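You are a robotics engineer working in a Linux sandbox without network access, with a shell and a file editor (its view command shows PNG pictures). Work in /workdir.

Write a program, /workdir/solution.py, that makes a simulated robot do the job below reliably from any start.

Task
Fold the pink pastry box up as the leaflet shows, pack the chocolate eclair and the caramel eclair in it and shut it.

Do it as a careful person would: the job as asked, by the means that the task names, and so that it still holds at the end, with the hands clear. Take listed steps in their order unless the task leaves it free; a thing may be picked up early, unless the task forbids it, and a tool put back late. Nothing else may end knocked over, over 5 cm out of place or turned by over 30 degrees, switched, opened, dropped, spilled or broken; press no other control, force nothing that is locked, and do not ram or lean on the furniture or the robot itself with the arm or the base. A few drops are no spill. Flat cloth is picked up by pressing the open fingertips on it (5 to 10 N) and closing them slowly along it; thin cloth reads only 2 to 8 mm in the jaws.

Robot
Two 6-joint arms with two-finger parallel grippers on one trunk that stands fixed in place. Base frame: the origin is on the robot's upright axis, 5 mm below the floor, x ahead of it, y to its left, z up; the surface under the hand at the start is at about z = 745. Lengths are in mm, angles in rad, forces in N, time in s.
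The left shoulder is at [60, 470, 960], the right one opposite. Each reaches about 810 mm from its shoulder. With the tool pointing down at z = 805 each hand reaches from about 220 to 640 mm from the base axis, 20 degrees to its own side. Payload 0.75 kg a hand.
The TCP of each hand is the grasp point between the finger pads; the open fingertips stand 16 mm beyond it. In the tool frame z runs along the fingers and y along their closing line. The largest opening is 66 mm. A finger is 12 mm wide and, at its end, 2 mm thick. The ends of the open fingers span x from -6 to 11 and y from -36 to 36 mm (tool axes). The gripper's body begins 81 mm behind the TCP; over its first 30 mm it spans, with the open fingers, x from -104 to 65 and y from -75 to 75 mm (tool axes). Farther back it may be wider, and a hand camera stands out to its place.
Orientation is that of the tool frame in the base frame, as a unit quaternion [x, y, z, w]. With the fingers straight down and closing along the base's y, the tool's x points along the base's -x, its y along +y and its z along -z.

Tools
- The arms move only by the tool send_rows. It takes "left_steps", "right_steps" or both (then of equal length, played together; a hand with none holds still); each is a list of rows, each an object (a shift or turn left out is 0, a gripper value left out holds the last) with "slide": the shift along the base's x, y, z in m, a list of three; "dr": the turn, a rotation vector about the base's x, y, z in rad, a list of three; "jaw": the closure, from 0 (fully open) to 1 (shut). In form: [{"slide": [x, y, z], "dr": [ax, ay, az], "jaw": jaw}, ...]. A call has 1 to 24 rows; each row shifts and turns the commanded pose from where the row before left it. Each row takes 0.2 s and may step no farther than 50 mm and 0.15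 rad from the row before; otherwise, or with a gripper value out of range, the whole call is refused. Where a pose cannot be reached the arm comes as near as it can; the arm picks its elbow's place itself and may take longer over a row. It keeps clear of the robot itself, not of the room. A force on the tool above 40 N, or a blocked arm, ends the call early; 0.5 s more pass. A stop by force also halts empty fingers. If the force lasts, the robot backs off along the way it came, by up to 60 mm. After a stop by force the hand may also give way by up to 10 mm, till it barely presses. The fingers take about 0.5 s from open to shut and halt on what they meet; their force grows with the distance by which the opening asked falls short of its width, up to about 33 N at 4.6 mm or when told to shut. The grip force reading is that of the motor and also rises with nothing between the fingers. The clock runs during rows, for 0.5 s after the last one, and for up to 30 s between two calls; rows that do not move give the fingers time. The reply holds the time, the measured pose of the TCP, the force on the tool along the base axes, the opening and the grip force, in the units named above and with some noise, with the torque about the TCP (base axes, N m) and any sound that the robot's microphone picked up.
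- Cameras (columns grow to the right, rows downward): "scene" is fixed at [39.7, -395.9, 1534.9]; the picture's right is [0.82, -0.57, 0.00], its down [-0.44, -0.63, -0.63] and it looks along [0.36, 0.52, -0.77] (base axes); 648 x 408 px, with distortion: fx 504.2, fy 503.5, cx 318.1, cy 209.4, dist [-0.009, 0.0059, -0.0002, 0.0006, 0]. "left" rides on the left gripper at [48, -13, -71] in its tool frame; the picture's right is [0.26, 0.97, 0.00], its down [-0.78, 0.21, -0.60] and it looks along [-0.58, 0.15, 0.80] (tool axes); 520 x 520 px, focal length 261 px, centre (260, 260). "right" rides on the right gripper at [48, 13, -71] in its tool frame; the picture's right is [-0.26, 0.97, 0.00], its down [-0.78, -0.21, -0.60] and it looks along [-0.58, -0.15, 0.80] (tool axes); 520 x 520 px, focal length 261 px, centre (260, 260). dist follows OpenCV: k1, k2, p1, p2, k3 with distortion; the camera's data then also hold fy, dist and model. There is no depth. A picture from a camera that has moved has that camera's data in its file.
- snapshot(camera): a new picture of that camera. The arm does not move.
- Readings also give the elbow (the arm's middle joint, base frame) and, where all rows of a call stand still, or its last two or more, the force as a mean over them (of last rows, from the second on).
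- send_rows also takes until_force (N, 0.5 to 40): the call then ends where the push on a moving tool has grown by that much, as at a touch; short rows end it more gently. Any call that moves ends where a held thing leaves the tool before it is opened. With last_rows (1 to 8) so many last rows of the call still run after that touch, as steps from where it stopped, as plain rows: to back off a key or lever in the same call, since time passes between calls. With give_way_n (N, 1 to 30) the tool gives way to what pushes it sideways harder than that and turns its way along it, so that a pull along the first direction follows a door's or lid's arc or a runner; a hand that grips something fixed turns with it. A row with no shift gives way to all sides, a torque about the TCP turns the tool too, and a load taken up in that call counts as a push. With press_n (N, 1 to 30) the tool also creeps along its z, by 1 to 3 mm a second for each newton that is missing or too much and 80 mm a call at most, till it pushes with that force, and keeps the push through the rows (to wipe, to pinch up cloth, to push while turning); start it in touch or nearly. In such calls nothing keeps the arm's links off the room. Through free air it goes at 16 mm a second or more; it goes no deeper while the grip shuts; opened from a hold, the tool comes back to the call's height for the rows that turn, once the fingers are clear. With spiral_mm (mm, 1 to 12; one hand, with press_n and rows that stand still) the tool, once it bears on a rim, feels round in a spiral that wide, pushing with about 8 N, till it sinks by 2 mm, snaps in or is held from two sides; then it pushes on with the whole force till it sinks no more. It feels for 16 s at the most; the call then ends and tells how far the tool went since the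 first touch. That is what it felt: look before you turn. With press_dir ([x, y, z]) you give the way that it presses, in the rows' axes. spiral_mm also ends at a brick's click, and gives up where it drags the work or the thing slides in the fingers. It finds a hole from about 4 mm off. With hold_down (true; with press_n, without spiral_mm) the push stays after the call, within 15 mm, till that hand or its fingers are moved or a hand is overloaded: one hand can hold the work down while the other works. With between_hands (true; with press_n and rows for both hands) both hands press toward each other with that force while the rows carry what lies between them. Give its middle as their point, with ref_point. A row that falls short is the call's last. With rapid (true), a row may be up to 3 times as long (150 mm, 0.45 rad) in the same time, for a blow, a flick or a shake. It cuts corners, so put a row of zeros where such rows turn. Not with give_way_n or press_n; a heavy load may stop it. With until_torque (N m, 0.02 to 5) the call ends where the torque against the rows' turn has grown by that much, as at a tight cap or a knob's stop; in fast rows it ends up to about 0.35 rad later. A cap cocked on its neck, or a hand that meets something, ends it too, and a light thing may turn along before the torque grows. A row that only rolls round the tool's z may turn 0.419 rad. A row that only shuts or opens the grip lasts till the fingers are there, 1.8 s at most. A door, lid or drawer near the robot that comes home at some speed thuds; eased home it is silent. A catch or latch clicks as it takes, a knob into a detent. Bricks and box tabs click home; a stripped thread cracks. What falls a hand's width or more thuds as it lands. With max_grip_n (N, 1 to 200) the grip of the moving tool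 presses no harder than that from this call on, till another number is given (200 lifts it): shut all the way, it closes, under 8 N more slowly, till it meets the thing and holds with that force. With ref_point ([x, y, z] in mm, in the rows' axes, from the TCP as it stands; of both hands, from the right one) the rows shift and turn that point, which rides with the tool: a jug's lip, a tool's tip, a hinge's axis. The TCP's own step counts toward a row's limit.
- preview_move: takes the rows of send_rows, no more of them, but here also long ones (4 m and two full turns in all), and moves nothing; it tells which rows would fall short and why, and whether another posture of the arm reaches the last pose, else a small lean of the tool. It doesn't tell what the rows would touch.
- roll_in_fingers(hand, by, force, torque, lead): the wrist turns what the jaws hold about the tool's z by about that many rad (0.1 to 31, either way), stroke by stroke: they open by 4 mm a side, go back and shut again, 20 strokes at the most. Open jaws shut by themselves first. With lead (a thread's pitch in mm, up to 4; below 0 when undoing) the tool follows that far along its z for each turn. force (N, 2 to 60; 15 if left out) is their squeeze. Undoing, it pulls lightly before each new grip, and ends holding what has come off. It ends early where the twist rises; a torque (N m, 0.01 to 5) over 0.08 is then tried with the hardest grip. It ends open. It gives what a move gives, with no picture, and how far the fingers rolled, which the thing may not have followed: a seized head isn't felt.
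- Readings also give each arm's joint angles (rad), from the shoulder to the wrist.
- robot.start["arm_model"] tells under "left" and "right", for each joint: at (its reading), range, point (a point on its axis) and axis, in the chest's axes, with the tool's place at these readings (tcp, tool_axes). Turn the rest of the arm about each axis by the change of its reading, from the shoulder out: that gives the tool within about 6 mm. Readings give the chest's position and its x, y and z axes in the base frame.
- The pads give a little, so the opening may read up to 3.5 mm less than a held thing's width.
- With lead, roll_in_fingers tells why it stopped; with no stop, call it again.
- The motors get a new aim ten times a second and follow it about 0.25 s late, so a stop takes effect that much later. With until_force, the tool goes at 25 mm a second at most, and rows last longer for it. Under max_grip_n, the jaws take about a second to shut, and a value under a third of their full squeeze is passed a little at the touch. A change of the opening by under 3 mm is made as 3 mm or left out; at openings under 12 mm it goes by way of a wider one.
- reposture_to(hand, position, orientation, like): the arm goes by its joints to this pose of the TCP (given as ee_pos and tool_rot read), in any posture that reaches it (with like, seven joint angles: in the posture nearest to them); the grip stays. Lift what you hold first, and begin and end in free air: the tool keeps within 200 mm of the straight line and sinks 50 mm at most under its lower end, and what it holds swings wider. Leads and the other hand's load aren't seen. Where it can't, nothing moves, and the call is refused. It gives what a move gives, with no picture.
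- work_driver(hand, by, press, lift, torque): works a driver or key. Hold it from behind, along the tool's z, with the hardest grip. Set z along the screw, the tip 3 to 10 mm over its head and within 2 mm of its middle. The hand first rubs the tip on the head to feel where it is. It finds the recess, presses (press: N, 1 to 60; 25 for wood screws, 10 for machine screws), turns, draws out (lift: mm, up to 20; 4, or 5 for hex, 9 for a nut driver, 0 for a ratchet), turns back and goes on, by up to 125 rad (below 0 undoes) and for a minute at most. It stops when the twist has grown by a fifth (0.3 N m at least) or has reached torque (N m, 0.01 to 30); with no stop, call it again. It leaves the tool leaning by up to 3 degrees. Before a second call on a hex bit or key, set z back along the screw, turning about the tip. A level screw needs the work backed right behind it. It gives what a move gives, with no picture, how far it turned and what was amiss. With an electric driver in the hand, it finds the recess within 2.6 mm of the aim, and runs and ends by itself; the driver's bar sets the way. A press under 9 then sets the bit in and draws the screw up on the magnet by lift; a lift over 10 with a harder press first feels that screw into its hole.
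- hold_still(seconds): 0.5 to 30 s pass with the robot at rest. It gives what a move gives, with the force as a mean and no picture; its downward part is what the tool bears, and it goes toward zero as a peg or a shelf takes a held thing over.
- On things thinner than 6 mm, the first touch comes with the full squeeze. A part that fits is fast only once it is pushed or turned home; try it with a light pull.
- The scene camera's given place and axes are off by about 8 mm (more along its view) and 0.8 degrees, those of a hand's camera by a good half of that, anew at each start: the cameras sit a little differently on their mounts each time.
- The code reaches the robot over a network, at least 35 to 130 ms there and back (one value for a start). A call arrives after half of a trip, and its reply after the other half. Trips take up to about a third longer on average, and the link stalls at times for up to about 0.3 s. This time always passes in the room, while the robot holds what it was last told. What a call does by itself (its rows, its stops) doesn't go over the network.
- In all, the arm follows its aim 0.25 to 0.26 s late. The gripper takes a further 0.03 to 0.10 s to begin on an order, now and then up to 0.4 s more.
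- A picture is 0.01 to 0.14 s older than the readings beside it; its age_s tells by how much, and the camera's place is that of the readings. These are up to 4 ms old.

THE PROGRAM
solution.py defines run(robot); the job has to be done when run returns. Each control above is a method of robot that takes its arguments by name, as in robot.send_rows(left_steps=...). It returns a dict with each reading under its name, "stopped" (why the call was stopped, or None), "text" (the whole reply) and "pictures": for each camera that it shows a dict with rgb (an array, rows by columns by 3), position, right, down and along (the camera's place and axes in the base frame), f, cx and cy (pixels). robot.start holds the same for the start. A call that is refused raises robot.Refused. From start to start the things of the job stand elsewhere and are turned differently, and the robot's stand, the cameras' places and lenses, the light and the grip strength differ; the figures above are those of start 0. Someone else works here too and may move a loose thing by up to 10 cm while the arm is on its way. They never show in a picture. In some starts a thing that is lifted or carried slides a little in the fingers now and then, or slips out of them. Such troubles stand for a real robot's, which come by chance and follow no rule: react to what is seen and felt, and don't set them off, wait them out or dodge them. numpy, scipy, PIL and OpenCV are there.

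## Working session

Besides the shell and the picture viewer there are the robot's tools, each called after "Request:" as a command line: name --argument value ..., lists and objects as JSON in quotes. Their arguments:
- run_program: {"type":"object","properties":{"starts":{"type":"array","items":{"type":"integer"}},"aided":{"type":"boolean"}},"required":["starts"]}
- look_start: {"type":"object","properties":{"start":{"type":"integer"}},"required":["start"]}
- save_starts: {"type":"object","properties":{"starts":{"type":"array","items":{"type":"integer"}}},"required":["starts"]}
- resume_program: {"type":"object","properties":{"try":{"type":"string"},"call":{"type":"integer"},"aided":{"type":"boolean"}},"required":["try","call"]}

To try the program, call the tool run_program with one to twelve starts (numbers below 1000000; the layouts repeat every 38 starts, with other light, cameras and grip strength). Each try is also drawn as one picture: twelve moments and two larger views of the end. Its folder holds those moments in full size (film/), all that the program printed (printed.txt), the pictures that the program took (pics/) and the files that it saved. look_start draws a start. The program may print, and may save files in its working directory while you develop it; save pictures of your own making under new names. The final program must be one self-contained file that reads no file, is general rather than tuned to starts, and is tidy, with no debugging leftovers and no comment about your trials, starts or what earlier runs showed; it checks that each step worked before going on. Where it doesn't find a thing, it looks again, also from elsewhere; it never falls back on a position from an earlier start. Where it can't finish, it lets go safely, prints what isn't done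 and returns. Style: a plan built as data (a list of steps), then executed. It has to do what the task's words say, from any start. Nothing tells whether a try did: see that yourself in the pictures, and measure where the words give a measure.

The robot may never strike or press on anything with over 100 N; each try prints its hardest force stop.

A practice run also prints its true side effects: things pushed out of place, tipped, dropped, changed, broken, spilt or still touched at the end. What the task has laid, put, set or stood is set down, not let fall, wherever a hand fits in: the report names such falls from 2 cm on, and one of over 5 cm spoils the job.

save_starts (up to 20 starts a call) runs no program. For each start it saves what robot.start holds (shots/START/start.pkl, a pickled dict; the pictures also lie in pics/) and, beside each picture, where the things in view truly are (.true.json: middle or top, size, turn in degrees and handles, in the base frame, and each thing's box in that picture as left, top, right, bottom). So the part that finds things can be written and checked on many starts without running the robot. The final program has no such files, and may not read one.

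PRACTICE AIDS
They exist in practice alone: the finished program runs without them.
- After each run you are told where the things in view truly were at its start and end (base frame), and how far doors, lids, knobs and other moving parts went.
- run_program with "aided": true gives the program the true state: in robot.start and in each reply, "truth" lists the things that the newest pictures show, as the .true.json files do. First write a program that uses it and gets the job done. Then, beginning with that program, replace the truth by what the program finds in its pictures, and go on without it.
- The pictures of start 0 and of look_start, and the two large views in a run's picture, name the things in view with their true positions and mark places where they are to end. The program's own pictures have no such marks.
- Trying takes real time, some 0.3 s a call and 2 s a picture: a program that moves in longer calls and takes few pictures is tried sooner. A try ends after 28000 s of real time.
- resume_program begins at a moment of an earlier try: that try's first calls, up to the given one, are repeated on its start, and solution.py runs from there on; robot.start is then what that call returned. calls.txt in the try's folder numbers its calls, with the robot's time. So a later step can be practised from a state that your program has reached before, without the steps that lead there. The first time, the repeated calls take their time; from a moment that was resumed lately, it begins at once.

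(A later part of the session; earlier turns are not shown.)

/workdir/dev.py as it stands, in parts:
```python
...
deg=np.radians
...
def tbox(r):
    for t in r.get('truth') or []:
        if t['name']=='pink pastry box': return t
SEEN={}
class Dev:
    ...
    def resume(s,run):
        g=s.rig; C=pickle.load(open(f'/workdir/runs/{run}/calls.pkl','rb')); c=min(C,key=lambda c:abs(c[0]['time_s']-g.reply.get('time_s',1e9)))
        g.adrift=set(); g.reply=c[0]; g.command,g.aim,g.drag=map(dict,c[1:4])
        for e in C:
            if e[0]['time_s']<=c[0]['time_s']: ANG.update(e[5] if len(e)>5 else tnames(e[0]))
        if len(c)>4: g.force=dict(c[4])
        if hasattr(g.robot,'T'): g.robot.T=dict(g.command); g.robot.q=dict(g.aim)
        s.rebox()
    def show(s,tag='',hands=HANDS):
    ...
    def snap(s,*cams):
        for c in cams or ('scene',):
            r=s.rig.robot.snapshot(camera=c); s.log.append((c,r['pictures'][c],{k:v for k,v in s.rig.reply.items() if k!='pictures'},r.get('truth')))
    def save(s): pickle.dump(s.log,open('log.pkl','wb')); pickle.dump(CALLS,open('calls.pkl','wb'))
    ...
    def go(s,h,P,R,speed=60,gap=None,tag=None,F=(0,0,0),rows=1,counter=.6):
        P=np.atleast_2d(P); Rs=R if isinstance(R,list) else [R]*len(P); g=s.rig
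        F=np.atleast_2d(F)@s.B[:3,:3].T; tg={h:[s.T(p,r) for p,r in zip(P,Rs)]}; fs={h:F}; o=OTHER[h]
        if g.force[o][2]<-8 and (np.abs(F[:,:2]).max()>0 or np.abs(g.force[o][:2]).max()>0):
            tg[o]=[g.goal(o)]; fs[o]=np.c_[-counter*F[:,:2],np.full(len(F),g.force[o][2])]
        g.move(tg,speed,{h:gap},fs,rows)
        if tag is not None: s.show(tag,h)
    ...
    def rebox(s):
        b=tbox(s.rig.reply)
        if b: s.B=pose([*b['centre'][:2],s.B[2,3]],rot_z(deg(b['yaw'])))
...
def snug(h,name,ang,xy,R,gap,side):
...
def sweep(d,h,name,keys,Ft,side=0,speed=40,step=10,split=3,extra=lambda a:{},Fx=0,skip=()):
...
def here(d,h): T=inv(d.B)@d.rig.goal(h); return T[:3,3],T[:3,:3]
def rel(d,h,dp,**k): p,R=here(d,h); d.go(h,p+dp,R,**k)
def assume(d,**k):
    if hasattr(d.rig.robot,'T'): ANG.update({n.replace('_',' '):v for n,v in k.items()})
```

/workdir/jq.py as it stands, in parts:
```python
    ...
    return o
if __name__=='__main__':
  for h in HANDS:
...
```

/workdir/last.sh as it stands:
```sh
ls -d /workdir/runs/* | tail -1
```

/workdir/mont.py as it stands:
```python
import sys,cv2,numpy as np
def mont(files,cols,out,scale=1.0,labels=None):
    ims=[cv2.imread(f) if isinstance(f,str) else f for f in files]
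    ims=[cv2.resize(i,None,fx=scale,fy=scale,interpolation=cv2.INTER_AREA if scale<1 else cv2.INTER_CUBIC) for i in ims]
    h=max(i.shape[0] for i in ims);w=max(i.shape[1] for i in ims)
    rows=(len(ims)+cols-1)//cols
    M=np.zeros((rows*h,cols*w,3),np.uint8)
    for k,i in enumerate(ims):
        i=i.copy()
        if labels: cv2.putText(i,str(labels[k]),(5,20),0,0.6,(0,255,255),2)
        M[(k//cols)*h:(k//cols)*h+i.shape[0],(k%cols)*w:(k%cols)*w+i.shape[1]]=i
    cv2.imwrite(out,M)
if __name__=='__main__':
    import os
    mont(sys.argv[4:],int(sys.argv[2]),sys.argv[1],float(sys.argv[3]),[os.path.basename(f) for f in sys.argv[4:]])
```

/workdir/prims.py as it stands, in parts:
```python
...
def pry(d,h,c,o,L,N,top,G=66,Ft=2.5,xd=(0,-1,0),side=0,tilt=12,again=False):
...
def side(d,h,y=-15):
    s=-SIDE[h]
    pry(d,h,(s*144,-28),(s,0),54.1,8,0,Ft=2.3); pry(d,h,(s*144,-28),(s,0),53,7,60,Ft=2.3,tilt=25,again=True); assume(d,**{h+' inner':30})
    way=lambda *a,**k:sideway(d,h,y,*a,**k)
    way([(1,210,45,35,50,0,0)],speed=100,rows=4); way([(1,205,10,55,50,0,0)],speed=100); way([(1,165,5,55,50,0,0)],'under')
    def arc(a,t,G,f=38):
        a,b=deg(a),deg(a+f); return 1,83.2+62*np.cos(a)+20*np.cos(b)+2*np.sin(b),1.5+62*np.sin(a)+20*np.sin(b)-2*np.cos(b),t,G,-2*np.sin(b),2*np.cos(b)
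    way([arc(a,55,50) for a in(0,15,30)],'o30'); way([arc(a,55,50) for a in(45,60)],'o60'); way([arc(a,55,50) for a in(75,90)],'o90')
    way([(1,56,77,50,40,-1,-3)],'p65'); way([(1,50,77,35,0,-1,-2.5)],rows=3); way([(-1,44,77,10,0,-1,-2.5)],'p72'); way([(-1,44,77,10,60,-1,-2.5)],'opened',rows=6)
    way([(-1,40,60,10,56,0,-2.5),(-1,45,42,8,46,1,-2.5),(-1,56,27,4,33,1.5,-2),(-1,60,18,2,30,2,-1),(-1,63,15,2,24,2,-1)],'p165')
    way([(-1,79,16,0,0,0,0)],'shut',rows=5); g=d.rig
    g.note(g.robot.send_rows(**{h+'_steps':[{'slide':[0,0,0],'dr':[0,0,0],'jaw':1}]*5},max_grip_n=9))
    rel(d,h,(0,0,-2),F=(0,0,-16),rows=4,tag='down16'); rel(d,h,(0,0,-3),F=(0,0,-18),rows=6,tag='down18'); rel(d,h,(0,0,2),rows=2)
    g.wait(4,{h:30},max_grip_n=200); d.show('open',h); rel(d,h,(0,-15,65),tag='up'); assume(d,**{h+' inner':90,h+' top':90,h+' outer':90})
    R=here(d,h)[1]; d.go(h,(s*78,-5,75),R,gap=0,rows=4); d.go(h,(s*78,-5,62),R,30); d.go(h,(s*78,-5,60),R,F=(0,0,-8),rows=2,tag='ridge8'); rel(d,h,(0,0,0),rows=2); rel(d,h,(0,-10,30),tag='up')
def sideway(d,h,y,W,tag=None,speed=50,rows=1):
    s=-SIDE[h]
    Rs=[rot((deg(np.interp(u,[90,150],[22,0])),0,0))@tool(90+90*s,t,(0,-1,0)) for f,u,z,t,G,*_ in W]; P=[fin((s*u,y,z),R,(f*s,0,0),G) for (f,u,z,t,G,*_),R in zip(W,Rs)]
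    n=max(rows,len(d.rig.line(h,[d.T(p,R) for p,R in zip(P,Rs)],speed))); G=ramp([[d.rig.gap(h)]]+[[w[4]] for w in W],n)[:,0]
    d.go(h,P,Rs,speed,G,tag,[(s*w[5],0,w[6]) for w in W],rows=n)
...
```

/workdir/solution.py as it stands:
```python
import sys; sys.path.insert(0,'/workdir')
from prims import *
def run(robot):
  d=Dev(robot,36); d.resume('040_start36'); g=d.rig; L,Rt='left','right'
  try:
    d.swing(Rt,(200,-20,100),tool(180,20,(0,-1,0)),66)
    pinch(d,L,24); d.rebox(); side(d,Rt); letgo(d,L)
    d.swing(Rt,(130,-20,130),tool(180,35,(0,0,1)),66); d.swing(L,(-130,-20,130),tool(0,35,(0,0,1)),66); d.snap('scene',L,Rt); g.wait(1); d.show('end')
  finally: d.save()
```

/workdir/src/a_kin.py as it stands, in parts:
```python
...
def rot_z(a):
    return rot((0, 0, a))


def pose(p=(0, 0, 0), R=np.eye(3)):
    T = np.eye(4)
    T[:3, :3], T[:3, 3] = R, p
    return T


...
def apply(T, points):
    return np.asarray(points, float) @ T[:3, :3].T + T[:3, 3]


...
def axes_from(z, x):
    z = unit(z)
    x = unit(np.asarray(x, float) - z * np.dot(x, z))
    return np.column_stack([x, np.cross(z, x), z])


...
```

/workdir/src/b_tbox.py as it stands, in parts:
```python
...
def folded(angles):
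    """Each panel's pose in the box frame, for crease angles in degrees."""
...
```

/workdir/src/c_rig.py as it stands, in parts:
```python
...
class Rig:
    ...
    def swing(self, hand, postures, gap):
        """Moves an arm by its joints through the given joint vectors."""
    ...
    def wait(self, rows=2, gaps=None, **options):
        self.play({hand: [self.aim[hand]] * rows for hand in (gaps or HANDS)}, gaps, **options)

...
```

```bash
cd /workdir && cat > lay.py <<'E'
import json,glob
from dev import *
def truth(s):
    T={}
    for f in glob.glob(f'/workdir/shots/{s}/pics/*.true.json'):
        for t in json.load(open(f))['things']: T[t['name']]=t
    return T
if __name__=='__main__':
    for k,t in truth(3).items():
        if 'pastry box ' not in k: print(t)
    tiles=[]
    for s in range(40):
        im=np.full((190,250,3),255,np.uint8); tiles.append(im)
        if s>37: continue
        T=truth(s); px=lambda P:np.c_[125-np.atleast_2d(P)[:,1]*.21,200-np.atleast_2d(P)[:,0]*.21].round().astype(np.int32)
        b=T['pink pastry box']; B=pose(b['centre'],rot_z(deg(b['yaw'])))
        for n,p in PANELS.items(): cv2.fillPoly(im,[px(apply(B,np.c_[p.outline,np.zeros(len(p.outline))]))],(150,120,230) if n=='floor' else (200,190,250))
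        for k,t in T.items():
            if 'pastry box' in k or 'goal' in k: continue
            w,h=np.array(t['size'][:2])/2; cv2.polylines(im,[px(apply(pose(t['centre'],rot_z(deg(t['yaw']))),[(-w,-h,0),(w,-h,0),(w,h,0),(-w,h,0)]))],True,(0,0,0))
        for y in(470,-470): cv2.circle(im,tuple(px([60,y])[0].tolist()),4,(255,0,0),-1)
        cv2.drawMarker(im,tuple(px([385,50])[0].tolist()),(0,160,0),0,8); cv2.putText(im,str(s),(3,15),0,.5,(0,0,200),1); cv2.rectangle(im,(0,0),(249,189),(180,180,180))
    cv2.imwrite('v/a.png',np.vstack([np.hstack(tiles[i:i+5]) for i in range(0,40,5)]))
E
python3 lay.py
```

```text
{'name': 'pink pastry box', 'centre': [273.0, 233.0, 748.0], 'size': [166.0, 103.0, 3.0], 'yaw': -72.0, 'tilt': 0, 'foot_top_z': [747.0, 750.0], 'box': [121, 0, 271, 59]}
{'name': 'chocolate eclair', 'centre': [525.0, -82.0, 763.0], 'size': [101.0, 35.0, 25.0], 'yaw': -160.0, 'tilt': 0, 'foot_top_z': [751.0, 776.0]}
{'name': 'caramel eclair', 'centre': [496.0, -11.0, 763.0], 'size': [101.0, 36.0, 25.0], 'yaw': -156.0, 'tilt': 0, 'foot_top_z': [751.0, 776.0], 'box': [0, 116, 26, 159]}
```

View /workdir/v/a.png

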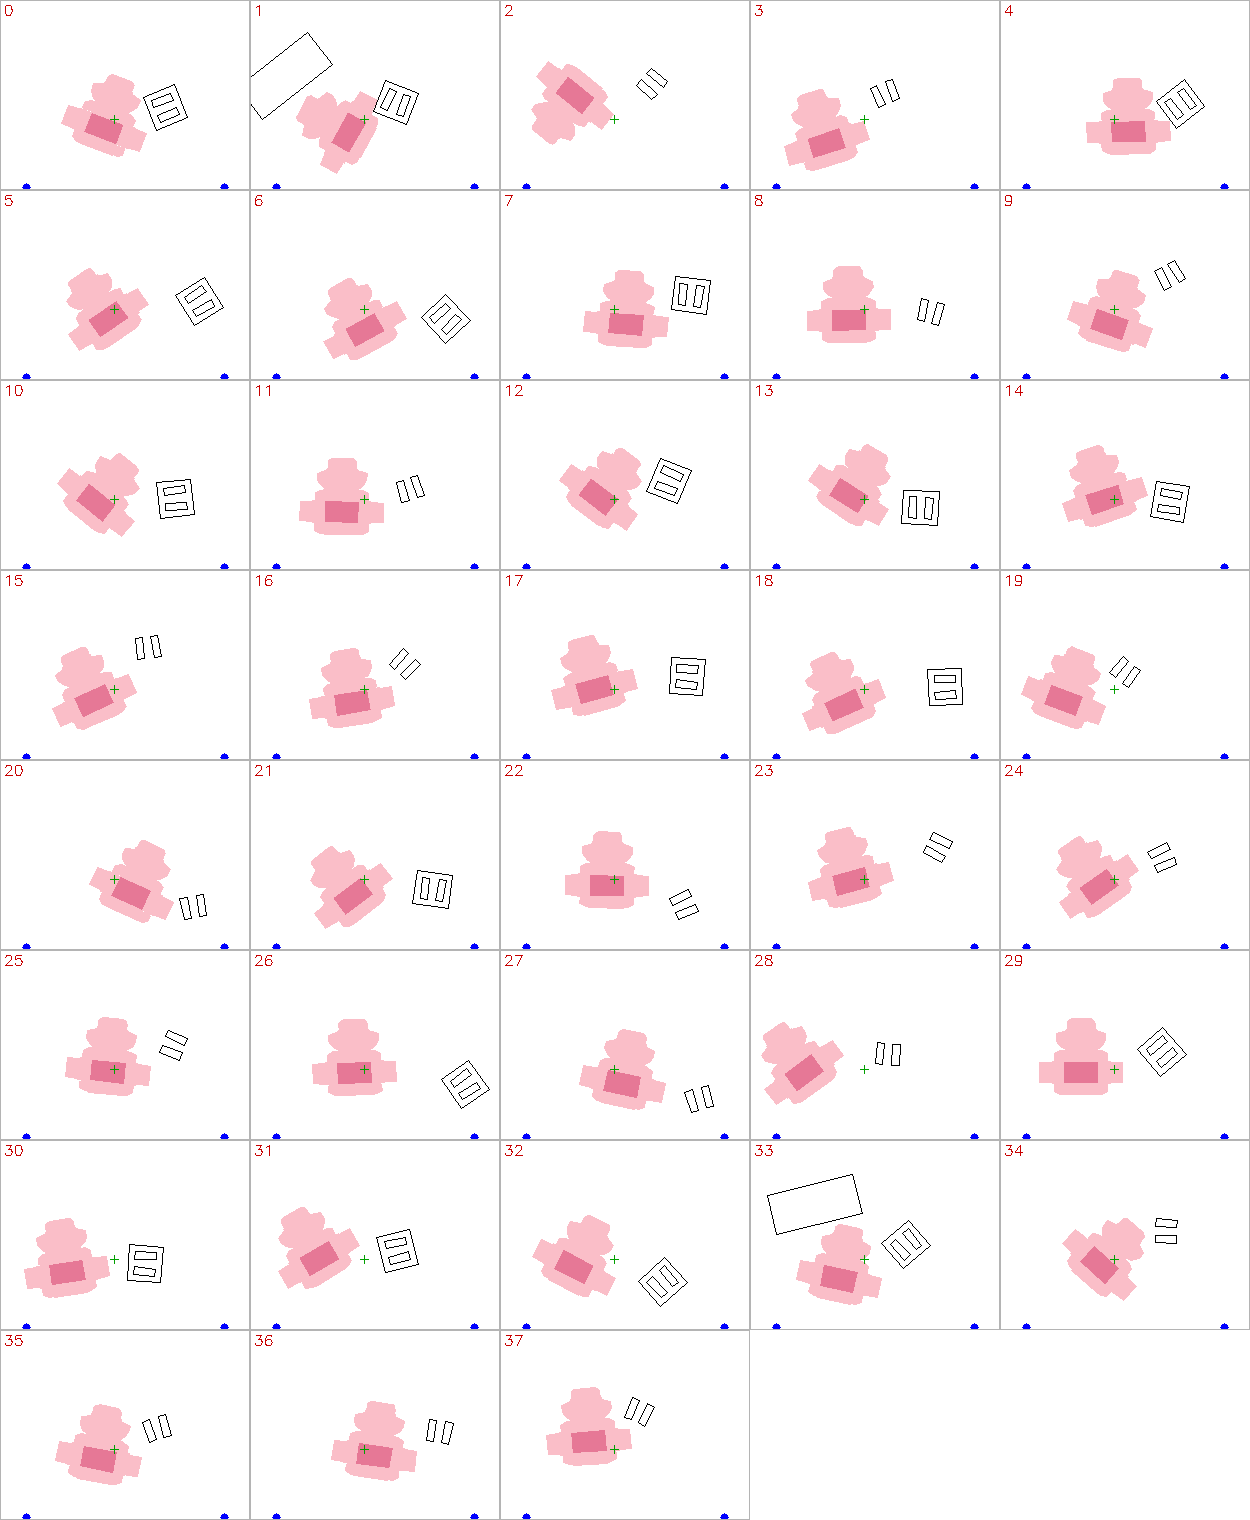

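```bash
cd /workdir && python3 - <<'E'
s=open('prims.py').read()
a=s.index("    pry(d,h,(s*144,-28),(s,0),54.1,8,0"); b=s.index('    def arc(a,t,G')
s=s[:a]+'''    pry(d,h,(s*144,-24),(s,0),54.1,8,0,Ft=2.3)
    way=lambda *a,**k:sideway(d,h,y,*a,**k); y0=y; y=-24
    way([(1,205,7,25,66,0,0)]); way([(1,203,0,25,66,0,-2)],speed=30); z0=(inv(d.B)@d.rig.tip(h))[2,3]-here(d,h)[0][2]
    way([(1,197.5,z0,25,66,-7,-1)],f'push z0={z0:.1f}',10)
    way([(1,197,z0+8,25,66,-7,1.5)],'z8',12); way([(1,195,20,34,66,-6,2),(1,187,38,50,66,-3,2)],'z38',30); way([(1,165,45,55,58,-2,1.5)],'in',30); y=y0
'''+s[b:]
s=s.replace("for a in(0,15,30)],'o30')","for a in(30,)],'o30')")
open('prims.py','w').write(s)
E
python3 fake.py 36 266.7 2>&1 | tail
```

```text
last: end t=328 l[-130 -20 130.1] e[-0 -0 0.1] F[0 1 0] g66 r[130 -20 130.2] e[0 -0 0.2] F[-0 0 0] g66
```

Request:
resume_program --try "040_start36" --call 157 --aided true

```text
start 36: the program crashed; ended at 307 s after 25 calls; force stops 1, the hardest at 40 N; side effects: pastry box front is still touched; pastry box right side is still touched; pastry box right roll is still touched; pastry box right inner is still touched; pastry box left roll is still touched; picture: runs/042_start36/film.png
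truly, at the start (base frame, mm): pink pastry box middle [356.0, 6.0, 735.0], turned -98.0 degrees; chocolate eclair middle [464.0, -342.0, 750.0], turned 168.0 degrees; pink pastry box inside top [360.0, 6.0, 736.0], turned -98.0 degrees; caramel eclair middle [477.0, -267.0, 750.0], turned 172.0 degrees; pink pastry box front wall middle [278.0, 16.0, 735.0], turned to 0.0 degrees (shut 90.0, open 0.0); pink pastry box back wall middle [435.0, -4.0, 735.0], turned to -0.0 degrees (shut 90.0, open 0.0); pink pastry box left outer wall middle [371.0, 116.0, 735.0], turned to -0.0 degrees (shut 90.0, open 0.0); pink pastry box left front ear middle [293.0, 118.0, 735.0], turned to -0.0 degrees (shut 90.0, open 0.0); pink pastry box left back ear middle [447.0, 97.0, 735.0], turned to 0.0 degrees (shut 90.0, open 0.0); pink pastry box right outer wall middle [341.0, -104.0, 735.0], turned to -0.0 degrees (shut 90.0, open 0.0); pink pastry box left wall top middle [375.0, 147.0, 735.0], turned to -0.0 degrees (shut 90.0, open 0.0); pink pastry box right front ear middle [266.0, -85.0, 735.0], turned to -0.0 degrees (shut 90.0, open 0.0); pink pastry box right back ear middle [420.0, -106.0, 735.0], turned to 0.0 degrees (shut 90.0, open 0.0); pink pastry box right wall top middle [337.0, -135.0, 735.0], turned to -0.0 degrees (shut 90.0, open 0.0); pink pastry box left inner wall middle [379.0, 176.0, 735.0], turned to -0.0 degrees (shut 90.0, open 0.0); pink pastry box lid middle [511.0, -15.0, 735.0], turned to -0.0 degrees (shut 90.0, open 0.0)
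truly, at the end (base frame, mm): pink pastry box middle [406.0, 47.0, 735.0], turned -84.0 degrees; chocolate eclair middle [464.0, -342.0, 750.0], turned 168.0 degrees; pink pastry box inside top [410.0, 48.0, 736.0], turned -84.0 degrees; caramel eclair middle [477.0, -267.0, 750.0], turned 172.0 degrees; pink pastry box right wall top middle [415.0, -31.0, 790.0], turned to 83.2 degrees (shut 90.0, open 0.0); pink pastry box right inner wall middle [412.0, -2.0, 790.0], turned to 7.7 degrees (shut 90.0, open 0.0); pink pastry box front wall middle [355.0, 42.0, 762.0], turned to 89.1 degrees (shut 90.0, open 0.0); pink pastry box right outer wall middle [415.0, -35.0, 762.0], turned to 90.5 degrees (shut 90.0, open 0.0); pink pastry box left front ear middle [368.0, 124.0, 761.0], turned to 89.4 degrees (shut 90.0, open 0.0); pink pastry box right front ear middle [385.0, -34.0, 761.0], turned to 92.7 degrees (shut 90.0, open 0.0); pink pastry box right back ear middle [445.0, -28.0, 762.0], turned to 91.6 degrees (shut 90.0, open 0.0); pink pastry box left inner wall middle [398.0, 123.0, 762.0], turned to 83.8 degrees (shut 90.0, open 0.0); pink pastry box left wall top middle [397.0, 127.0, 789.0], turned to 95.5 degrees (shut 90.0, open 0.0); pink pastry box left outer wall middle [397.0, 130.0, 762.0], turned to 89.4 degrees (shut 90.0, open 0.0); pink pastry box right lid wing middle [486.0, -36.0, 837.0], turned to 1.3 degrees (shut 90.0, open 0.0); pink pastry box left back ear middle [427.0, 130.0, 762.0], turned to 89.4 degrees (shut 90.0, open 0.0)
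truly, parts that move: pink pastry box front wall turns from 90 (shut) to 0 (open) degrees: 0 at the start, 0 to 89.4 on the way, 89.1 at the end; pink pastry box back wall turns from 90 (shut) to 0 (open) degrees: -0 at the start, -0 to 88.7 on the way, 88.2 at the end; pink pastry box left outer wall turns from 90 (shut) to 0 (open) degrees: -0 at the start, -0 to 89.5 on the way, 89.4 at the end; pink pastry box left front ear turns from 90 (shut) to 0 (open) degrees: -0 at the start, -0 to 89.4 on the way, 89.4 at the end; pink pastry box left back ear turns from 90 (shut) to 0 (open) degrees: 0 at the start, 0 to 89.4 on the way, 89.4 at the end; pink pastry box right outer wall turns from 90 (shut) to 0 (open) degrees: -0 at the start, -0 to 90.5 on the way, 90.5 at the end; pink pastry box left wall top turns from 90 (shut) to 0 (open) degrees: -0 at the start, -0 to 95.5 on the way, 95.5 at the end; pink pastry box right front ear turns from 90 (shut) to 0 (open) degrees: -0 at the start, -0 to 92.7 on the way, 92.7 at the end
Traceback (most recent call last):
  File "solution.py", line 7, in run
    pinch(d,L,24); d.rebox(); side(d,Rt); letgo(d,L)
                              ~~~~^^^^^^
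  File "/workdir/prims.py", line 47, in side
    way([(-1,40,60,10,56,0,-2.5),(-1,45,42,8,46,1,-2.5),(-1,56,27,4,33,1.5,-2),(-1,60,18,2,30,2,-1),(-1,63,15,2,24,2,-1)],'p165')
    ~~~^^^^^^^^^^^^^^^^^^^^^^^^^^^^^^^^^^^^^^^^^^^^^^^^^^^^^^^^^^^^^^^^^^^^^^^^^^^^^^^^^^^^^^^^^^^^^^^^^^^^^^^^^^^^^^^^^^^^^^^^^^
  File "/workdir/prims.py", line 39, in <lambda>
    way=lambda *a,**k:sideway(d,h,y,*a,**k); y0=y; y=-24
                      ~~~~~~~^^^^^^^^^^^^^^
  File "/workdir/prims.py", line 57, in sideway
    d.go(h,P,Rs,speed,G,tag,[(s*w[5],0,w[6]) for w in W],rows=n)
    ~~~~^^^^^^^^^^^^^^^^^^^^^^^^^^^^^^^^^^^^^^^^^^^^^^^^^^^^^^^^
  File "/workdir/dev.py", line 51, in go
    g.move(tg,speed,{h:gap},fs,rows)
    ~~~~~~^^^^^^^^^^^^^^^^^^^^^^^^^^
  File "/workdir/src/c_rig.py", line 137, in move
    self.play({hand: self.line(hand, poses, speed, count) for hand, poses in targets.items()}, gaps, forces)
    ~~~~~~~~~^^^^^^^^^^^^^^^^^^^^^^^^^^^^^^^^^^^^^^^^^^^^^^^^^^^^^^^^^^^^^^^^^^^^^^^^^^^^^^^^^^^^^^^^^^^^^^^
  File "/workdir/dev.py", line 75, in play
    _play(g,paths,gaps,forces,**kw)
    ~~~~~^^^^^^^^^^^^^^^^^^^^^^^^^^
  File "/workdir/src/c_rig.py", line 101, in play
    first += self.rows_done()
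             ~~~~~~~~~~~~~~^^
  File "/workdir/src/c_rig.py", line 113, in rows_done
    raise Failure(why)
dev.Failure: stopped in row 6 (right hand): the force on the tool passed its limit at 40 N (the readings are from after the stop); the commanded pose is now the measured one
```

```bash
cd /workdir && cat $(./last.sh)/out.txt; python3 mont.py v/a.png 3 0.8 $(./last.sh)/pics/*.png
```

```text
pinched t=279 l[-20.6 -48.2 37.8] e[3.4 3.3 5.8] F[-0 -1 14] g3 box[-3 5 2] -84/1 B=89 F=89 lbe=89 lfe=89 li=84 lid=-18 lo=89 lt=95 lw=3 rfe=90
push z0=0.8 t=284 r[165.1 -24.9 7.5] e[-0.8 -0.9 -0.2] F[12 -5 4] g66 rbe=76
a8 t=285 r[164.7 -24.8 14 ] e[-0.6 -0.8 -1.6] F[9 -2 -4] g66 ro=3
off t=286 r[173.7 -25.1 12 ] e[-0.1 -1.1 -0.6] F[-3 6 -3] g66 ro=1
push z0=1.2 t=289 r[166 -24.9 15.5] e[-1.6 -0.9 0.4] F[10 -7 4] g66
z8 t=291 r[164.5 -23.8 24.2] e[-2.6 0.2 1.1] F[6 1 -3] g66 ri=4 rt=4
z38 t=293 r[162.4 -26.4 65 ] e[-3.3 -2.4 1.7] F[-1 1 2] g66 ri=7 ro=15 rt=8
in t=295 r[148.2 -23.8 69.2] e[-0.2 0.2 0.4] F[5 -5 2] g58 ri=9 ro=21 rt=11
o30 t=296 r[131.8 -17.5 70.5] e[-0.1 -2 -0.3] F[4 -4 2] g50 rbe=79 ri=6 ro=34 rt=8
o60 t=297 r[99.4 -21.6 92.3] e[0.3 -1.8 -2.9] F[-2 5 -4] g50 rbe=86 ro=65
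o90 t=299 r[61.4 -20.9 97.8] e[3.3 1.8 -1.7] F[9 -4 5] g50 rbe=90 ri=9 ro=90 rt=14
p65 t=300 r[47.3 -19.3 87.3] e[4.1 1.5 -4 ] F[6 -4 4] g40 rt=55
p72 t=303 r[45.2 -15.9 74.5] e[1.2 -0.9 -2.5] F[8 -4 1] g0 rt=61
opened t=305 r[71.8 -15.9 72.2] e[-1.7 -2.9 0.1] F[-7 4 -1] g60 ro=87 rt=65
  REPLY stops so far : 1, the hardest at 40 N
  REPLY stopped in row 6 (right hand) : the force on the tool passed its limit at 40 N (the readings are from after the stop); the commanded pose is now the measured one[ WARN:0@0.008] global loadsave.cpp:275 findDecoder imread_('/workdir/runs/042_start36/pics/*.png'): can't open/read file: check file path/integrity
Traceback (most recent call last):
  File "/workdir/mont.py", line 15, in <module>
    mont(sys.argv[4:],int(sys.argv[2]),sys.argv[1],float(sys.argv[3]),[os.path.basename(f) for f in sys.argv[4:]])
    ~~~~^^^^^^^^^^^^^^^^^^^^^^^^^^^^^^^^^^^^^^^^^^^^^^^^^^^^^^^^^^^^^^^^^^^^^^^^^^^^^^^^^^^^^^^^^^^^^^^^^^^^^^^^^^
  File "/workdir/mont.py", line 4, in mont
    ims=[cv2.resize(i,None,fx=scale,fy=scale,interpolation=cv2.INTER_AREA if scale<1 else cv2.INTER_CUBIC) for i in ims]
         ~~~~~~~~~~^^^^^^^^^^^^^^^^^^^^^^^^^^^^^^^^^^^^^^^^^^^^^^^^^^^^^^^^^^^^^^^^^^^^^^^^^^^^^^^^^^^^^^^
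cv2.error: OpenCV(4.12.0) /io/opencv/modules/imgproc/src/resize.cpp:4208: error: (-215:Assertion failed) !ssize.empty() in function 'resize'
```

```bash
cd /workdir && python3 - <<'E'
s=open('prims.py').read()
s=s.replace("    way([(-1,40,60,10,56,0,-2.5),(-1,45,42,8,46,1,-2.5),(-1,56,27,4,33,1.5,-2),(-1,60,18,2,30,2,-1),(-1,63,15,2,24,2,-1)],'p165')",
"    for w in [(-1,40,60,10,60,0,-2.5),(-1,45,42,8,50,1,-2.5),(-1,56,27,4,35,1.5,-2),(-1,60,18,2,30,2,-1),(-1,63,15,2,24,2,-1)]: way([w],f'z{w[2]}')")
open('prims.py','w').write(s)
E
```

```text
(no output)
```

Request:
resume_program --try "040_start36" --call 157 --aided true

```text
start 36: the program ran to its end; ended at 336 s after 50 calls; force stops 0; side effects: none; picture: runs/043_start36/film.png
truly, at the start (base frame, mm): pink pastry box middle [356.0, 6.0, 735.0], turned -98.0 degrees; chocolate eclair middle [464.0, -342.0, 750.0], turned 168.0 degrees; pink pastry box inside top [360.0, 6.0, 736.0], turned -98.0 degrees; caramel eclair middle [477.0, -267.0, 750.0], turned 172.0 degrees; pink pastry box front wall middle [278.0, 16.0, 735.0], turned to 0.0 degrees (shut 90.0, open 0.0); pink pastry box back wall middle [435.0, -4.0, 735.0], turned to -0.0 degrees (shut 90.0, open 0.0); pink pastry box left outer wall middle [371.0, 116.0, 735.0], turned to -0.0 degrees (shut 90.0, open 0.0); pink pastry box left front ear middle [293.0, 118.0, 735.0], turned to -0.0 degrees (shut 90.0, open 0.0); pink pastry box left back ear middle [447.0, 97.0, 735.0], turned to 0.0 degrees (shut 90.0, open 0.0); pink pastry box right outer wall middle [341.0, -104.0, 735.0], turned to -0.0 degrees (shut 90.0, open 0.0); pink pastry box left wall top middle [375.0, 147.0, 735.0], turned to -0.0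 degrees (shut 90.0, open 0.0); pink pastry box right front ear middle [266.0, -85.0, 735.0], turned to -0.0 degrees (shut 90.0, open 0.0); pink pastry box right back ear middle [420.0, -106.0, 735.0], turned to 0.0 degrees (shut 90.0, open 0.0); pink pastry box right wall top middle [337.0, -135.0, 735.0], turned to -0.0 degrees (shut 90.0, open 0.0); pink pastry box left inner wall middle [379.0, 176.0, 735.0], turned to -0.0 degrees (shut 90.0, open 0.0); pink pastry box lid middle [511.0, -15.0, 735.0], turned to -0.0 degrees (shut 90.0, open 0.0)
truly, at the end (base frame, mm): pink pastry box middle [405.0, 47.0, 735.0], turned -86.0 degrees; chocolate eclair middle [464.0, -342.0, 750.0], turned 168.0 degrees; pink pastry box inside top [409.0, 47.0, 736.0], turned -86.0 degrees; caramel eclair middle [477.0, -267.0, 750.0], turned 172.0 degrees; pink pastry box right wall top middle [411.0, -33.0, 790.0], turned to 88.7 degrees (shut 90.0, open 0.0); pink pastry box left wall top middle [399.0, 127.0, 789.0], turned to 95.0 degrees (shut 90.0, open 0.0); pink pastry box right lid wing middle [479.0, -40.0, 838.0], turned to 1.3 degrees (shut 90.0, open 0.0); pink pastry box left lid wing middle [466.0, 143.0, 838.0], turned to 3.1 degrees (shut 90.0, open 0.0); pink pastry box right outer wall middle [411.0, -36.0, 762.0], turned to 89.5 degrees (shut 90.0, open 0.0); pink pastry box left outer wall middle [399.0, 130.0, 762.0], turned to 89.5 degrees (shut 90.0, open 0.0); pink pastry box right inner wall middle [410.0, -29.0, 763.0], turned to 90.6 degrees (shut 90.0, open 0.0); pink pastry box left inner wall middle [400.0, 123.0, 762.0], turned to 84.2 degrees (shut 90.0, open 0.0); pink pastry box lid middle [473.0, 52.0, 837.0], turned to -17.6 degrees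 (shut 90.0, open 0.0); pink pastry box front wall middle [353.0, 43.0, 762.0], turned to 89.4 degrees (shut 90.0, open 0.0); pink pastry box tuck flap middle [496.0, 53.0, 907.0], turned to 0.0 degrees (shut 90.0, open 0.0); pink pastry box back wall middle [457.0, 51.0, 762.0], turned to 89.2 degrees (shut 90.0, open 0.0)
truly, parts that move: pink pastry box front wall turns from 90 (shut) to 0 (open) degrees: 0 at the start, 0 to 89.4 on the way, 89.4 at the end; pink pastry box back wall turns from 90 (shut) to 0 (open) degrees: -0 at the start, -0 to 89.2 on the way, 89.2 at the end; pink pastry box left outer wall turns from 90 (shut) to 0 (open) degrees: -0 at the start, -0 to 89.5 on the way, 89.5 at the end; pink pastry box left front ear turns from 90 (shut) to 0 (open) degrees: -0 at the start, -0 to 89.4 on the way, 89.4 at the end; pink pastry box left back ear turns from 90 (shut) to 0 (open) degrees: 0 at the start, 0 to 89.4 on the way, 89.4 at the end; pink pastry box right outer wall turns from 90 (shut) to 0 (open) degrees: -0 at the start, -0 to 90.5 on the way, 89.5 at the end; pink pastry box left wall top turns from 90 (shut) to 0 (open) degrees: -0 at the start, -0 to 95.3 on the way, 95 at the end; pink pastry box right front ear turns from 90 (shut) to 0 (open) degrees: -0 at the start, -0 to 90.6 on the way, 89.4 at the end
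```

```bash
cd /workdir && cat $(./last.sh)/out.txt | tail -n +14; python3 mont.py v/a.png 3 0.8 $(./last.sh)/pics/*.png
```

```text
opened t=305 r[71.9 -15.4 71.7] e[-1.6 -2.4 -0.5] F[-5 4 -1] g60 ro=87 rt=65
z60 t=306 r[69.8 -14.6 53.7] e[0.3 -1.6 -1.5] F[6 -4 4] g60 rt=87
z42 t=307 r[71 -14 39.5] e[1.2 -0.3 0.7] F[6 -4 6] g50 ri=43 ro=84 rt=80
z27 t=308 r[75.5 -14.8 25.4] e[2 -0.2 -0.4] F[5 -3 2] g35 ri=55 ro=89 rt=97
z18 t=309 r[75.3 -14.2 18.6] e[0.3 0.6 1 ] F[5 -4 4] g30 ri=61
z15 t=310 r[73.4 -14.8 16.6] e[-1.6 0 2 ] F[3 -4 5] g24 ri=64
shut t=311 r[80.2 -13.6 16.4] e[1.2 1.4 0.4] F[6 -3 1] g9 ri=108 rt=72
  REPLY heard : click
down16 t=314 r[79.8 -13.2 14.5] e[0.8 1.8 0.5] F[4 -2 19] g9 ri=100 rt=80 click
down18 t=316 r[80.1 -13.1 14 ] e[1.1 1.9 3 ] F[3 -1 27] g9
open t=318 r[79.6 -15.4 13.8] e[0.6 -0.4 0.8] F[-6 5 -4] g30
up t=320 r[80.5 -30.7 76.7] e[1.5 -0.7 -1.3] F[-6 5 -3] g30
ridge8 t=324 r[79.5 -5.1 60.7] e[1.5 -0.1 0.7] F[-0 -0 12] g0 ri=93 rt=87
up t=326 r[79.4 -15.9 88.6] e[1.4 -0.9 -1.4] F[-7 5 -2] g0 rt=89
let go t=330 l[-24.7 -53.3 76 ] e[-0.7 1.1 -1 ] F[3 3 -4] g25
end t=336 l[-130.5 -20.6 129.6] e[-0.5 -0.6 -0.4] F[4 5 -3] g66 r[130.7 -21 128.6] e[0.7 -1 -1.4] F[-4 7 -2] g66
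```

View /workdir/v/a.png

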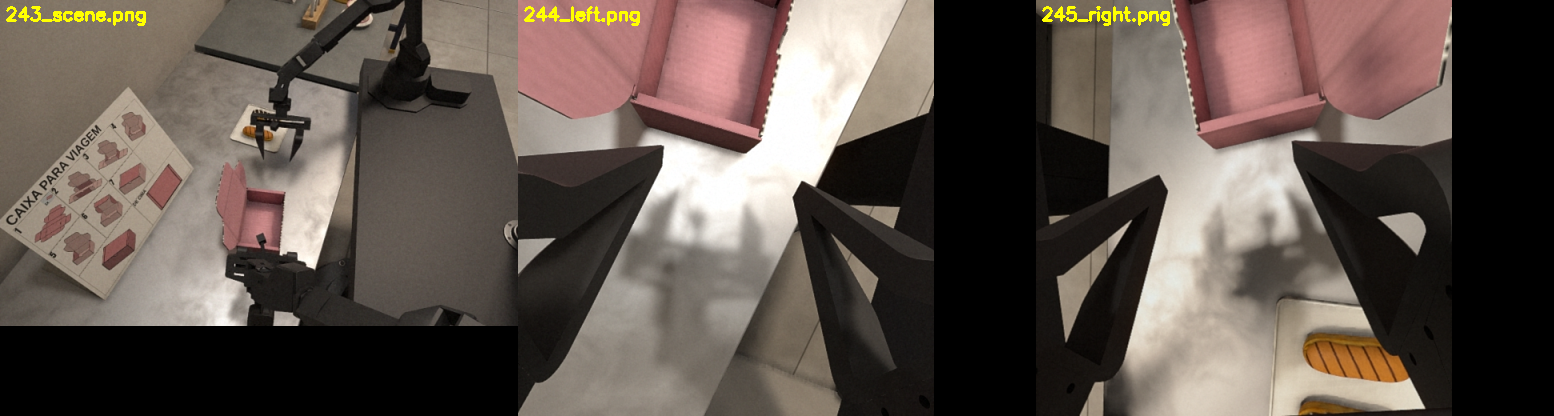

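```bash
cd /workdir && tail -5 runs/043_start36/calls.txt
```

```text
203 335.0 s send_rows
204 335.1 s snapshot
205 335.2 s snapshot
206 335.2 s snapshot
207 336.0 s send_rows
```

```bash
cd /workdir && cat >> prims.py <<'E'
def lidfold(d,h,name,xy,t,last=0,top=165):
    s=-SIDE[h]; F=folded(ANG)['lid']; R=F[:3,:3]@axes_from((-s*np.sin(deg(t)),-np.cos(deg(t)),0),(0,1,0)); sd=np.sign(R[:,1]@F[:3,2])
    p,nn=snug(h,name,{**ANG,name:-5},xy,R,20,sd); d.swing(h,p-6*nn-50*R[:,2],R,20); d.go(h,p-6*nn,R)
    sweep(d,h,name,[(0,xy,R,20),(45,xy,R,55),(90,xy,R,60),(130,xy,R,50),(top,xy,R,24)],2.5,sd,speed=60,step=15,split=4)
    rel(d,h,F[:3,2]*3,gap=last,rows=5,tag='pinched')
def flaps(d,wing=0,flap=0):
    g=d.rig; L,Rt='left','right'; F=folded(ANG)['lid']; R=F[:3,:3]@axes_from((np.sin(1.2),-np.cos(1.2),0),(0,1,0)); p=apply(F,(-48,175,1.5))
    d.swing(L,p-90*R[:,2],R,40); d.go(L,p,R); d.go(L,p,R,gap=0,rows=5,tag='lid')
    lidfold(d,Rt,'flap',(35,238),55,flap); g.wait(15); rel(d,Rt,(0,-8,0),gap=40,rows=3); rel(d,Rt,(40,-10,50),tag='out'); assume(d,flap=100)
    lidfold(d,Rt,'right wing',(102,163),55,0); assume(d,right_wing=170)
    rel(d,L,(0,0,0),gap=30,rows=3); rel(d,L,-90*R[:,2],tag='out')
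    lidfold(d,L,'left wing',(-102,163),55,wing); g.wait(15)
    for h in(L,Rt): rel(d,h,(0,-8,2),gap=40,rows=3); rel(d,h,(-SIDE[h]*25,-10,3),gap=60); rel(d,h,(-SIDE[h]*40,0,10),tag='out')
    assume(d,right_wing=100,left_wing=100); d.rebox()
E
cat > solution.py <<'E'
import sys; sys.path.insert(0,'/workdir')
from prims import *
def run(robot):
  d=Dev(robot,36); d.resume('043_start36'); g=d.rig; L,Rt='left','right'
  try:
    flaps(d); d.snap('scene',L,Rt); g.wait(1); d.show('end')
  finally: d.save()
E
python3 fake.py 36 336 2>&1 | tail -20
```

```text
last: lid t=342 l[-48 73.9 121.5] e[0 0 0] F[0 1 0] g0
Traceback (most recent call last):
  File "/workdir/fake.py", line 22, in <module>
    try: runpy.run_path('/workdir/solution.py')['run'](Fake(st))
         ~~~~~~~~~~~~~~~~~~~~~~~~~~~~~~~~~~~~~~~~~~~~~^^^^^^^^^^
  File "/workdir/solution.py", line 6, in run
    flaps(d); d.snap('scene',L,Rt); g.wait(1); d.show('end')
    ~~~~~^^^
  File "/workdir/prims.py", line 105, in flaps
    lidfold(d,Rt,'flap',(35,238),55,flap); g.wait(15); rel(d,Rt,(0,-8,0),gap=40,rows=3); rel(d,Rt,(40,-10,50),tag='out'); assume(d,flap=100)
    ~~~~~~~^^^^^^^^^^^^^^^^^^^^^^^^^^^^^^
  File "/workdir/prims.py", line 99, in lidfold
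    p,nn=snug(h,name,{**ANG,name:-5},xy,R,20,sd); d.swing(h,p-6*nn-50*R[:,2],R,20); d.go(h,p-6*nn,R)
                                                  ~~~~~~~^^^^^^^^^^^^^^^^^^^^^^^^^
  File "/workdir/dev.py", line 54, in swing
    s.rig.travel(h,s.T(p,R),s.rig.gap(h) if gap is None else gap,box_points(s.B,ANG),s.B[2,3],wrist)
    ~~~~~~~~~~~~^^^^^^^^^^^^^^^^^^^^^^^^^^^^^^^^^^^^^^^^^^^^^^^^^^^^^^^^^^^^^^^^^^^^^^^^^^^^^^^^^^^^
  File "/workdir/src/c_rig.py", line 169, in travel
    raise Failure(f"the {hand} hand cannot reach {tip[:3, 3].round()}")
dev.Failure: the right hand cannot reach [545. -19. 929.]
```

```bash
cd /workdir && python3 - <<'E'
s=open('prims.py').read()
s=s.replace("d.go(L,p,R,gap=0,rows=5,tag='lid')\n","d.go(L,p,R,gap=0,rows=5,tag='lid')\n    d.B=pose((345,30,d.B[2,3]),rot_z(deg(-90))); d.go(L,p,R,tag='carried'); d.rebox(); d.snap(Rt); g.wait(1)\n")
open('prims.py','w').write(s)
E
python3 fake.py 36 336 2>&1 | tail -20
```

```text
  CLEAR box 153 (-0.4, 'flap') before   CLEAR box 165 (-
  CLEAR box 165 (-2.3, 'flap') before right wing 45 t=36
  CLEAR box 153 (-0.4, 'flap') before   CLEAR box 165 (-
  CLEAR box 165 (-2.3, 'flap') before left wing 45 t=375
last: end t=391 l[-108.4 51.1 125.5] e[-0 -0 0.1] F[0 1 0] g60 r[108.4 51.1 125.5] e[0 -0 0.1] F[-0 0 0] g
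```

Request:
resume_program --try "043_start36" --call 207 --aided true

```text
start 36: the program ran to its end; ended at 395 s after 43 calls; force stops 0; side effects: none; picture: runs/044_start36/film.png
truly, at the start (base frame, mm): pink pastry box middle [356.0, 6.0, 735.0], turned -98.0 degrees; chocolate eclair middle [464.0, -342.0, 750.0], turned 168.0 degrees; pink pastry box inside top [360.0, 6.0, 736.0], turned -98.0 degrees; caramel eclair middle [477.0, -267.0, 750.0], turned 172.0 degrees; pink pastry box front wall middle [278.0, 16.0, 735.0], turned to 0.0 degrees (shut 90.0, open 0.0); pink pastry box back wall middle [435.0, -4.0, 735.0], turned to -0.0 degrees (shut 90.0, open 0.0); pink pastry box left outer wall middle [371.0, 116.0, 735.0], turned to -0.0 degrees (shut 90.0, open 0.0); pink pastry box left front ear middle [293.0, 118.0, 735.0], turned to -0.0 degrees (shut 90.0, open 0.0); pink pastry box left back ear middle [447.0, 97.0, 735.0], turned to 0.0 degrees (shut 90.0, open 0.0); pink pastry box right outer wall middle [341.0, -104.0, 735.0], turned to -0.0 degrees (shut 90.0, open 0.0); pink pastry box left wall top middle [375.0, 147.0, 735.0], turned to -0.0 degrees (shut 90.0, open 0.0); pink pastry box right front ear middle [266.0, -85.0, 735.0], turned to -0.0 degrees (shut 90.0, open 0.0); pink pastry box right back ear middle [420.0, -106.0, 735.0], turned to 0.0 degrees (shut 90.0, open 0.0); pink pastry box right wall top middle [337.0, -135.0, 735.0], turned to -0.0 degrees (shut 90.0, open 0.0); pink pastry box left inner wall middle [379.0, 176.0, 735.0], turned to -0.0 degrees (shut 90.0, open 0.0); pink pastry box lid middle [511.0, -15.0, 735.0], turned to -0.0 degrees (shut 90.0, open 0.0)
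truly, at the end (base frame, mm): pink pastry box middle [277.0, 41.0, 735.0], turned -83.0 degrees; chocolate eclair middle [464.0, -342.0, 750.0], turned 168.0 degrees; pink pastry box inside top [281.0, 41.0, 736.0], turned -83.0 degrees; caramel eclair middle [477.0, -267.0, 750.0], turned 172.0 degrees; pink pastry box left lid wing middle [329.0, 140.0, 838.0], turned to 3.1 degrees (shut 90.0, open 0.0); pink pastry box right lid wing middle [350.0, -42.0, 839.0], turned to 11.5 degrees (shut 90.0, open 0.0); pink pastry box tuck flap middle [363.0, 52.0, 908.0], turned to -0.3 degrees (shut 90.0, open 0.0); pink pastry box lid middle [342.0, 49.0, 838.0], turned to -16.9 degrees (shut 90.0, open 0.0); pink pastry box right wall top middle [288.0, -39.0, 790.0], turned to 88.7 degrees (shut 90.0, open 0.0); pink pastry box left back ear middle [296.0, 124.0, 761.0], turned to 89.4 degrees (shut 90.0, open 0.0); pink pastry box left wall top middle [267.0, 120.0, 789.0], turned to 94.9 degrees (shut 90.0, open 0.0); pink pastry box right outer wall middle [288.0, -42.0, 762.0], turned to 89.5 degrees (shut 90.0, open 0.0); pink pastry box right inner wall middle [287.0, -35.0, 763.0], turned to 90.6 degrees (shut 90.0, open 0.0); pink pastry box back wall middle [328.0, 47.0, 762.0], turned to 90.5 degrees (shut 90.0, open 0.0); pink pastry box left outer wall middle [267.0, 123.0, 762.0], turned to 89.5 degrees (shut 90.0, open 0.0); pink pastry box left inner wall middle [268.0, 116.0, 762.0], turned to 84.3 degrees (shut 90.0, open 0.0)
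truly, parts that move: pink pastry box front wall turns from 90 (shut) to 0 (open) degrees: 0 at the start, 0 to 89.4 on the way, 89.4 at the end; pink pastry box back wall turns from 90 (shut) to 0 (open) degrees: -0 at the start, -0 to 90.5 on the way, 90.5 at the end; pink pastry box left outer wall turns from 90 (shut) to 0 (open) degrees: -0 at the start, -0 to 89.5 on the way, 89.5 at the end; pink pastry box left front ear turns from 90 (shut) to 0 (open) degrees: -0 at the start, -0 to 89.4 on the way, 89.4 at the end; pink pastry box left back ear turns from 90 (shut) to 0 (open) degrees: 0 at the start, 0 to 89.4 on the way, 89.4 at the end; pink pastry box right outer wall turns from 90 (shut) to 0 (open) degrees: -0 at the start, -0 to 90.5 on the way, 89.5 at the end; pink pastry box left wall top turns from 90 (shut) to 0 (open) degrees: -0 at the start, -0 to 95.3 on the way, 94.9 at the end; pink pastry box right front ear turns from 90 (shut) to 0 (open) degrees: -0 at the start, -0 to 90.6 on the way, 89.4 at the end
```

```bash
cd /workdir && cat $(./last.sh)/out.txt
```

```text
lid t=343 l[-47.5 74.6 120.7] e[0.5 0.7 -0.8] F[-1 -4 1] g2 box[0 1 2] -86/0 B=89 lbe=89 li=84 lid=-18 lo=90 lt=95 lw=3 rfe=89 ro=90 rt=89
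carried t=344 l[-49.4 76.3 121.6] e[-1.4 2.4 0.1] F[1 7 -4] g2 box[-1 3 2] -89/0 rbe=89 ri=91 rw=-6
flap 45 t=350 r[39 103.6 169.1] e[4 1.2 -5.1] F[-5 13 -3] g55 box[-0 -11 4] -96/1 F=89 flap=10 lfe=89 rw=-1
flap 90 t=351 r[43.1 93.1 155.3] e[8.1 9.5 -1.6] F[-0 11 2] g59 box[-7 -17 2] -100/0 flap=12
flap 130 t=352 r[43.9 87.6 136.3] e[8.9 11.6 0.5] F[3 6 6] g49
flap 165 t=353 r[41.5 84.3 122.8] e[6.5 9 0.8] F[6 -2 4] g23 box[-6 -15 3] -97/1 flap=6
pinched t=355 r[39.7 77.7 122.6] e[4.7 5.3 -0.3] F[-4 11 -2] g0 box[-4 -10 3] -95/1 flap=4
out t=361 r[79 58.6 170.2] e[4 4.2 -2.8] F[-4 6 -3] g40 box[-3 -9 5] -93/2 flap=-0
right wing 45 t=366 r[97.6 76.4 105.4] e[0.9 -1.2 -2.2] F[-1 9 -3] g55 box[-6 -6 5] -94/2 rw=23
right wing 90 t=367 r[85.2 73.5 105.4] e[8.9 5.3 -5.2] F[11 -2 0] g60 box[-13 -11 6] -98/1 rw=26
right wing 130 t=368 r[70.9 80.1 106.4] e[15.5 12.2 -4.3] F[16 -4 3] g50 box[-18 -5 4] -98/2 rw=30
right wing 165 t=369 r[53.5 81.7 108.8] e[10.1 11.5 -1 ] F[8 -3 2] g24 box[-13 -9 5] -97/2 rw=12
pinched t=371 r[49.9 75.3 109 ] e[6.5 8 -1.7] F[-0 9 -3] g0 box[-9 -7 5] -95/2
out t=374 l[-128.5 81.2 153.4] e[1.2 -0.8 0.9] F[2 5 -3] g30 box[-11 -12 2] -96/0
left wing 45 t=378 l[-94.1 74 107.3] e[2.6 -3.1 -0.3] F[2 7 -3] g55 box[-5 -31 2] -86/0
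left wing 90 t=379 l[-73.8 66.7 111 ] e[2.5 -1 0.5] F[-3 -4 2] g60 box[-1 -38 2] -82/0
left wing 130 t=380 l[-54.8 68 111.2] e[0.6 0.6 0.6] F[-3 -4 2] g50
left wing 165 t=381 l[-44.9 73 110.5] e[-1.5 3.3 0.7] F[-3 -5 3] g24
pinched t=383 l[-43 67.4 110.2] e[0.4 0.5 -0.5] F[2 7 -4] g0
out t=390 l[-106.8 48.4 125.2] e[1.6 -0.5 -0.5] F[2 5 -4] g60 box[-4 -52 2] -74/0
out t=394 r[108.8 48.5 123.7] e[0.3 -0.8 -2.1] F[-4 6 -3] g60 box[-11 -71 2] -83/0
end t=395 l[-83.1 128.4 125.4] e[1.1 -0.8 -0.3] F[3 4 -3] g60 r[132.2 105.9 123.4] e[0.6 -1 -2.3] F[-3 6 -4] g60
```

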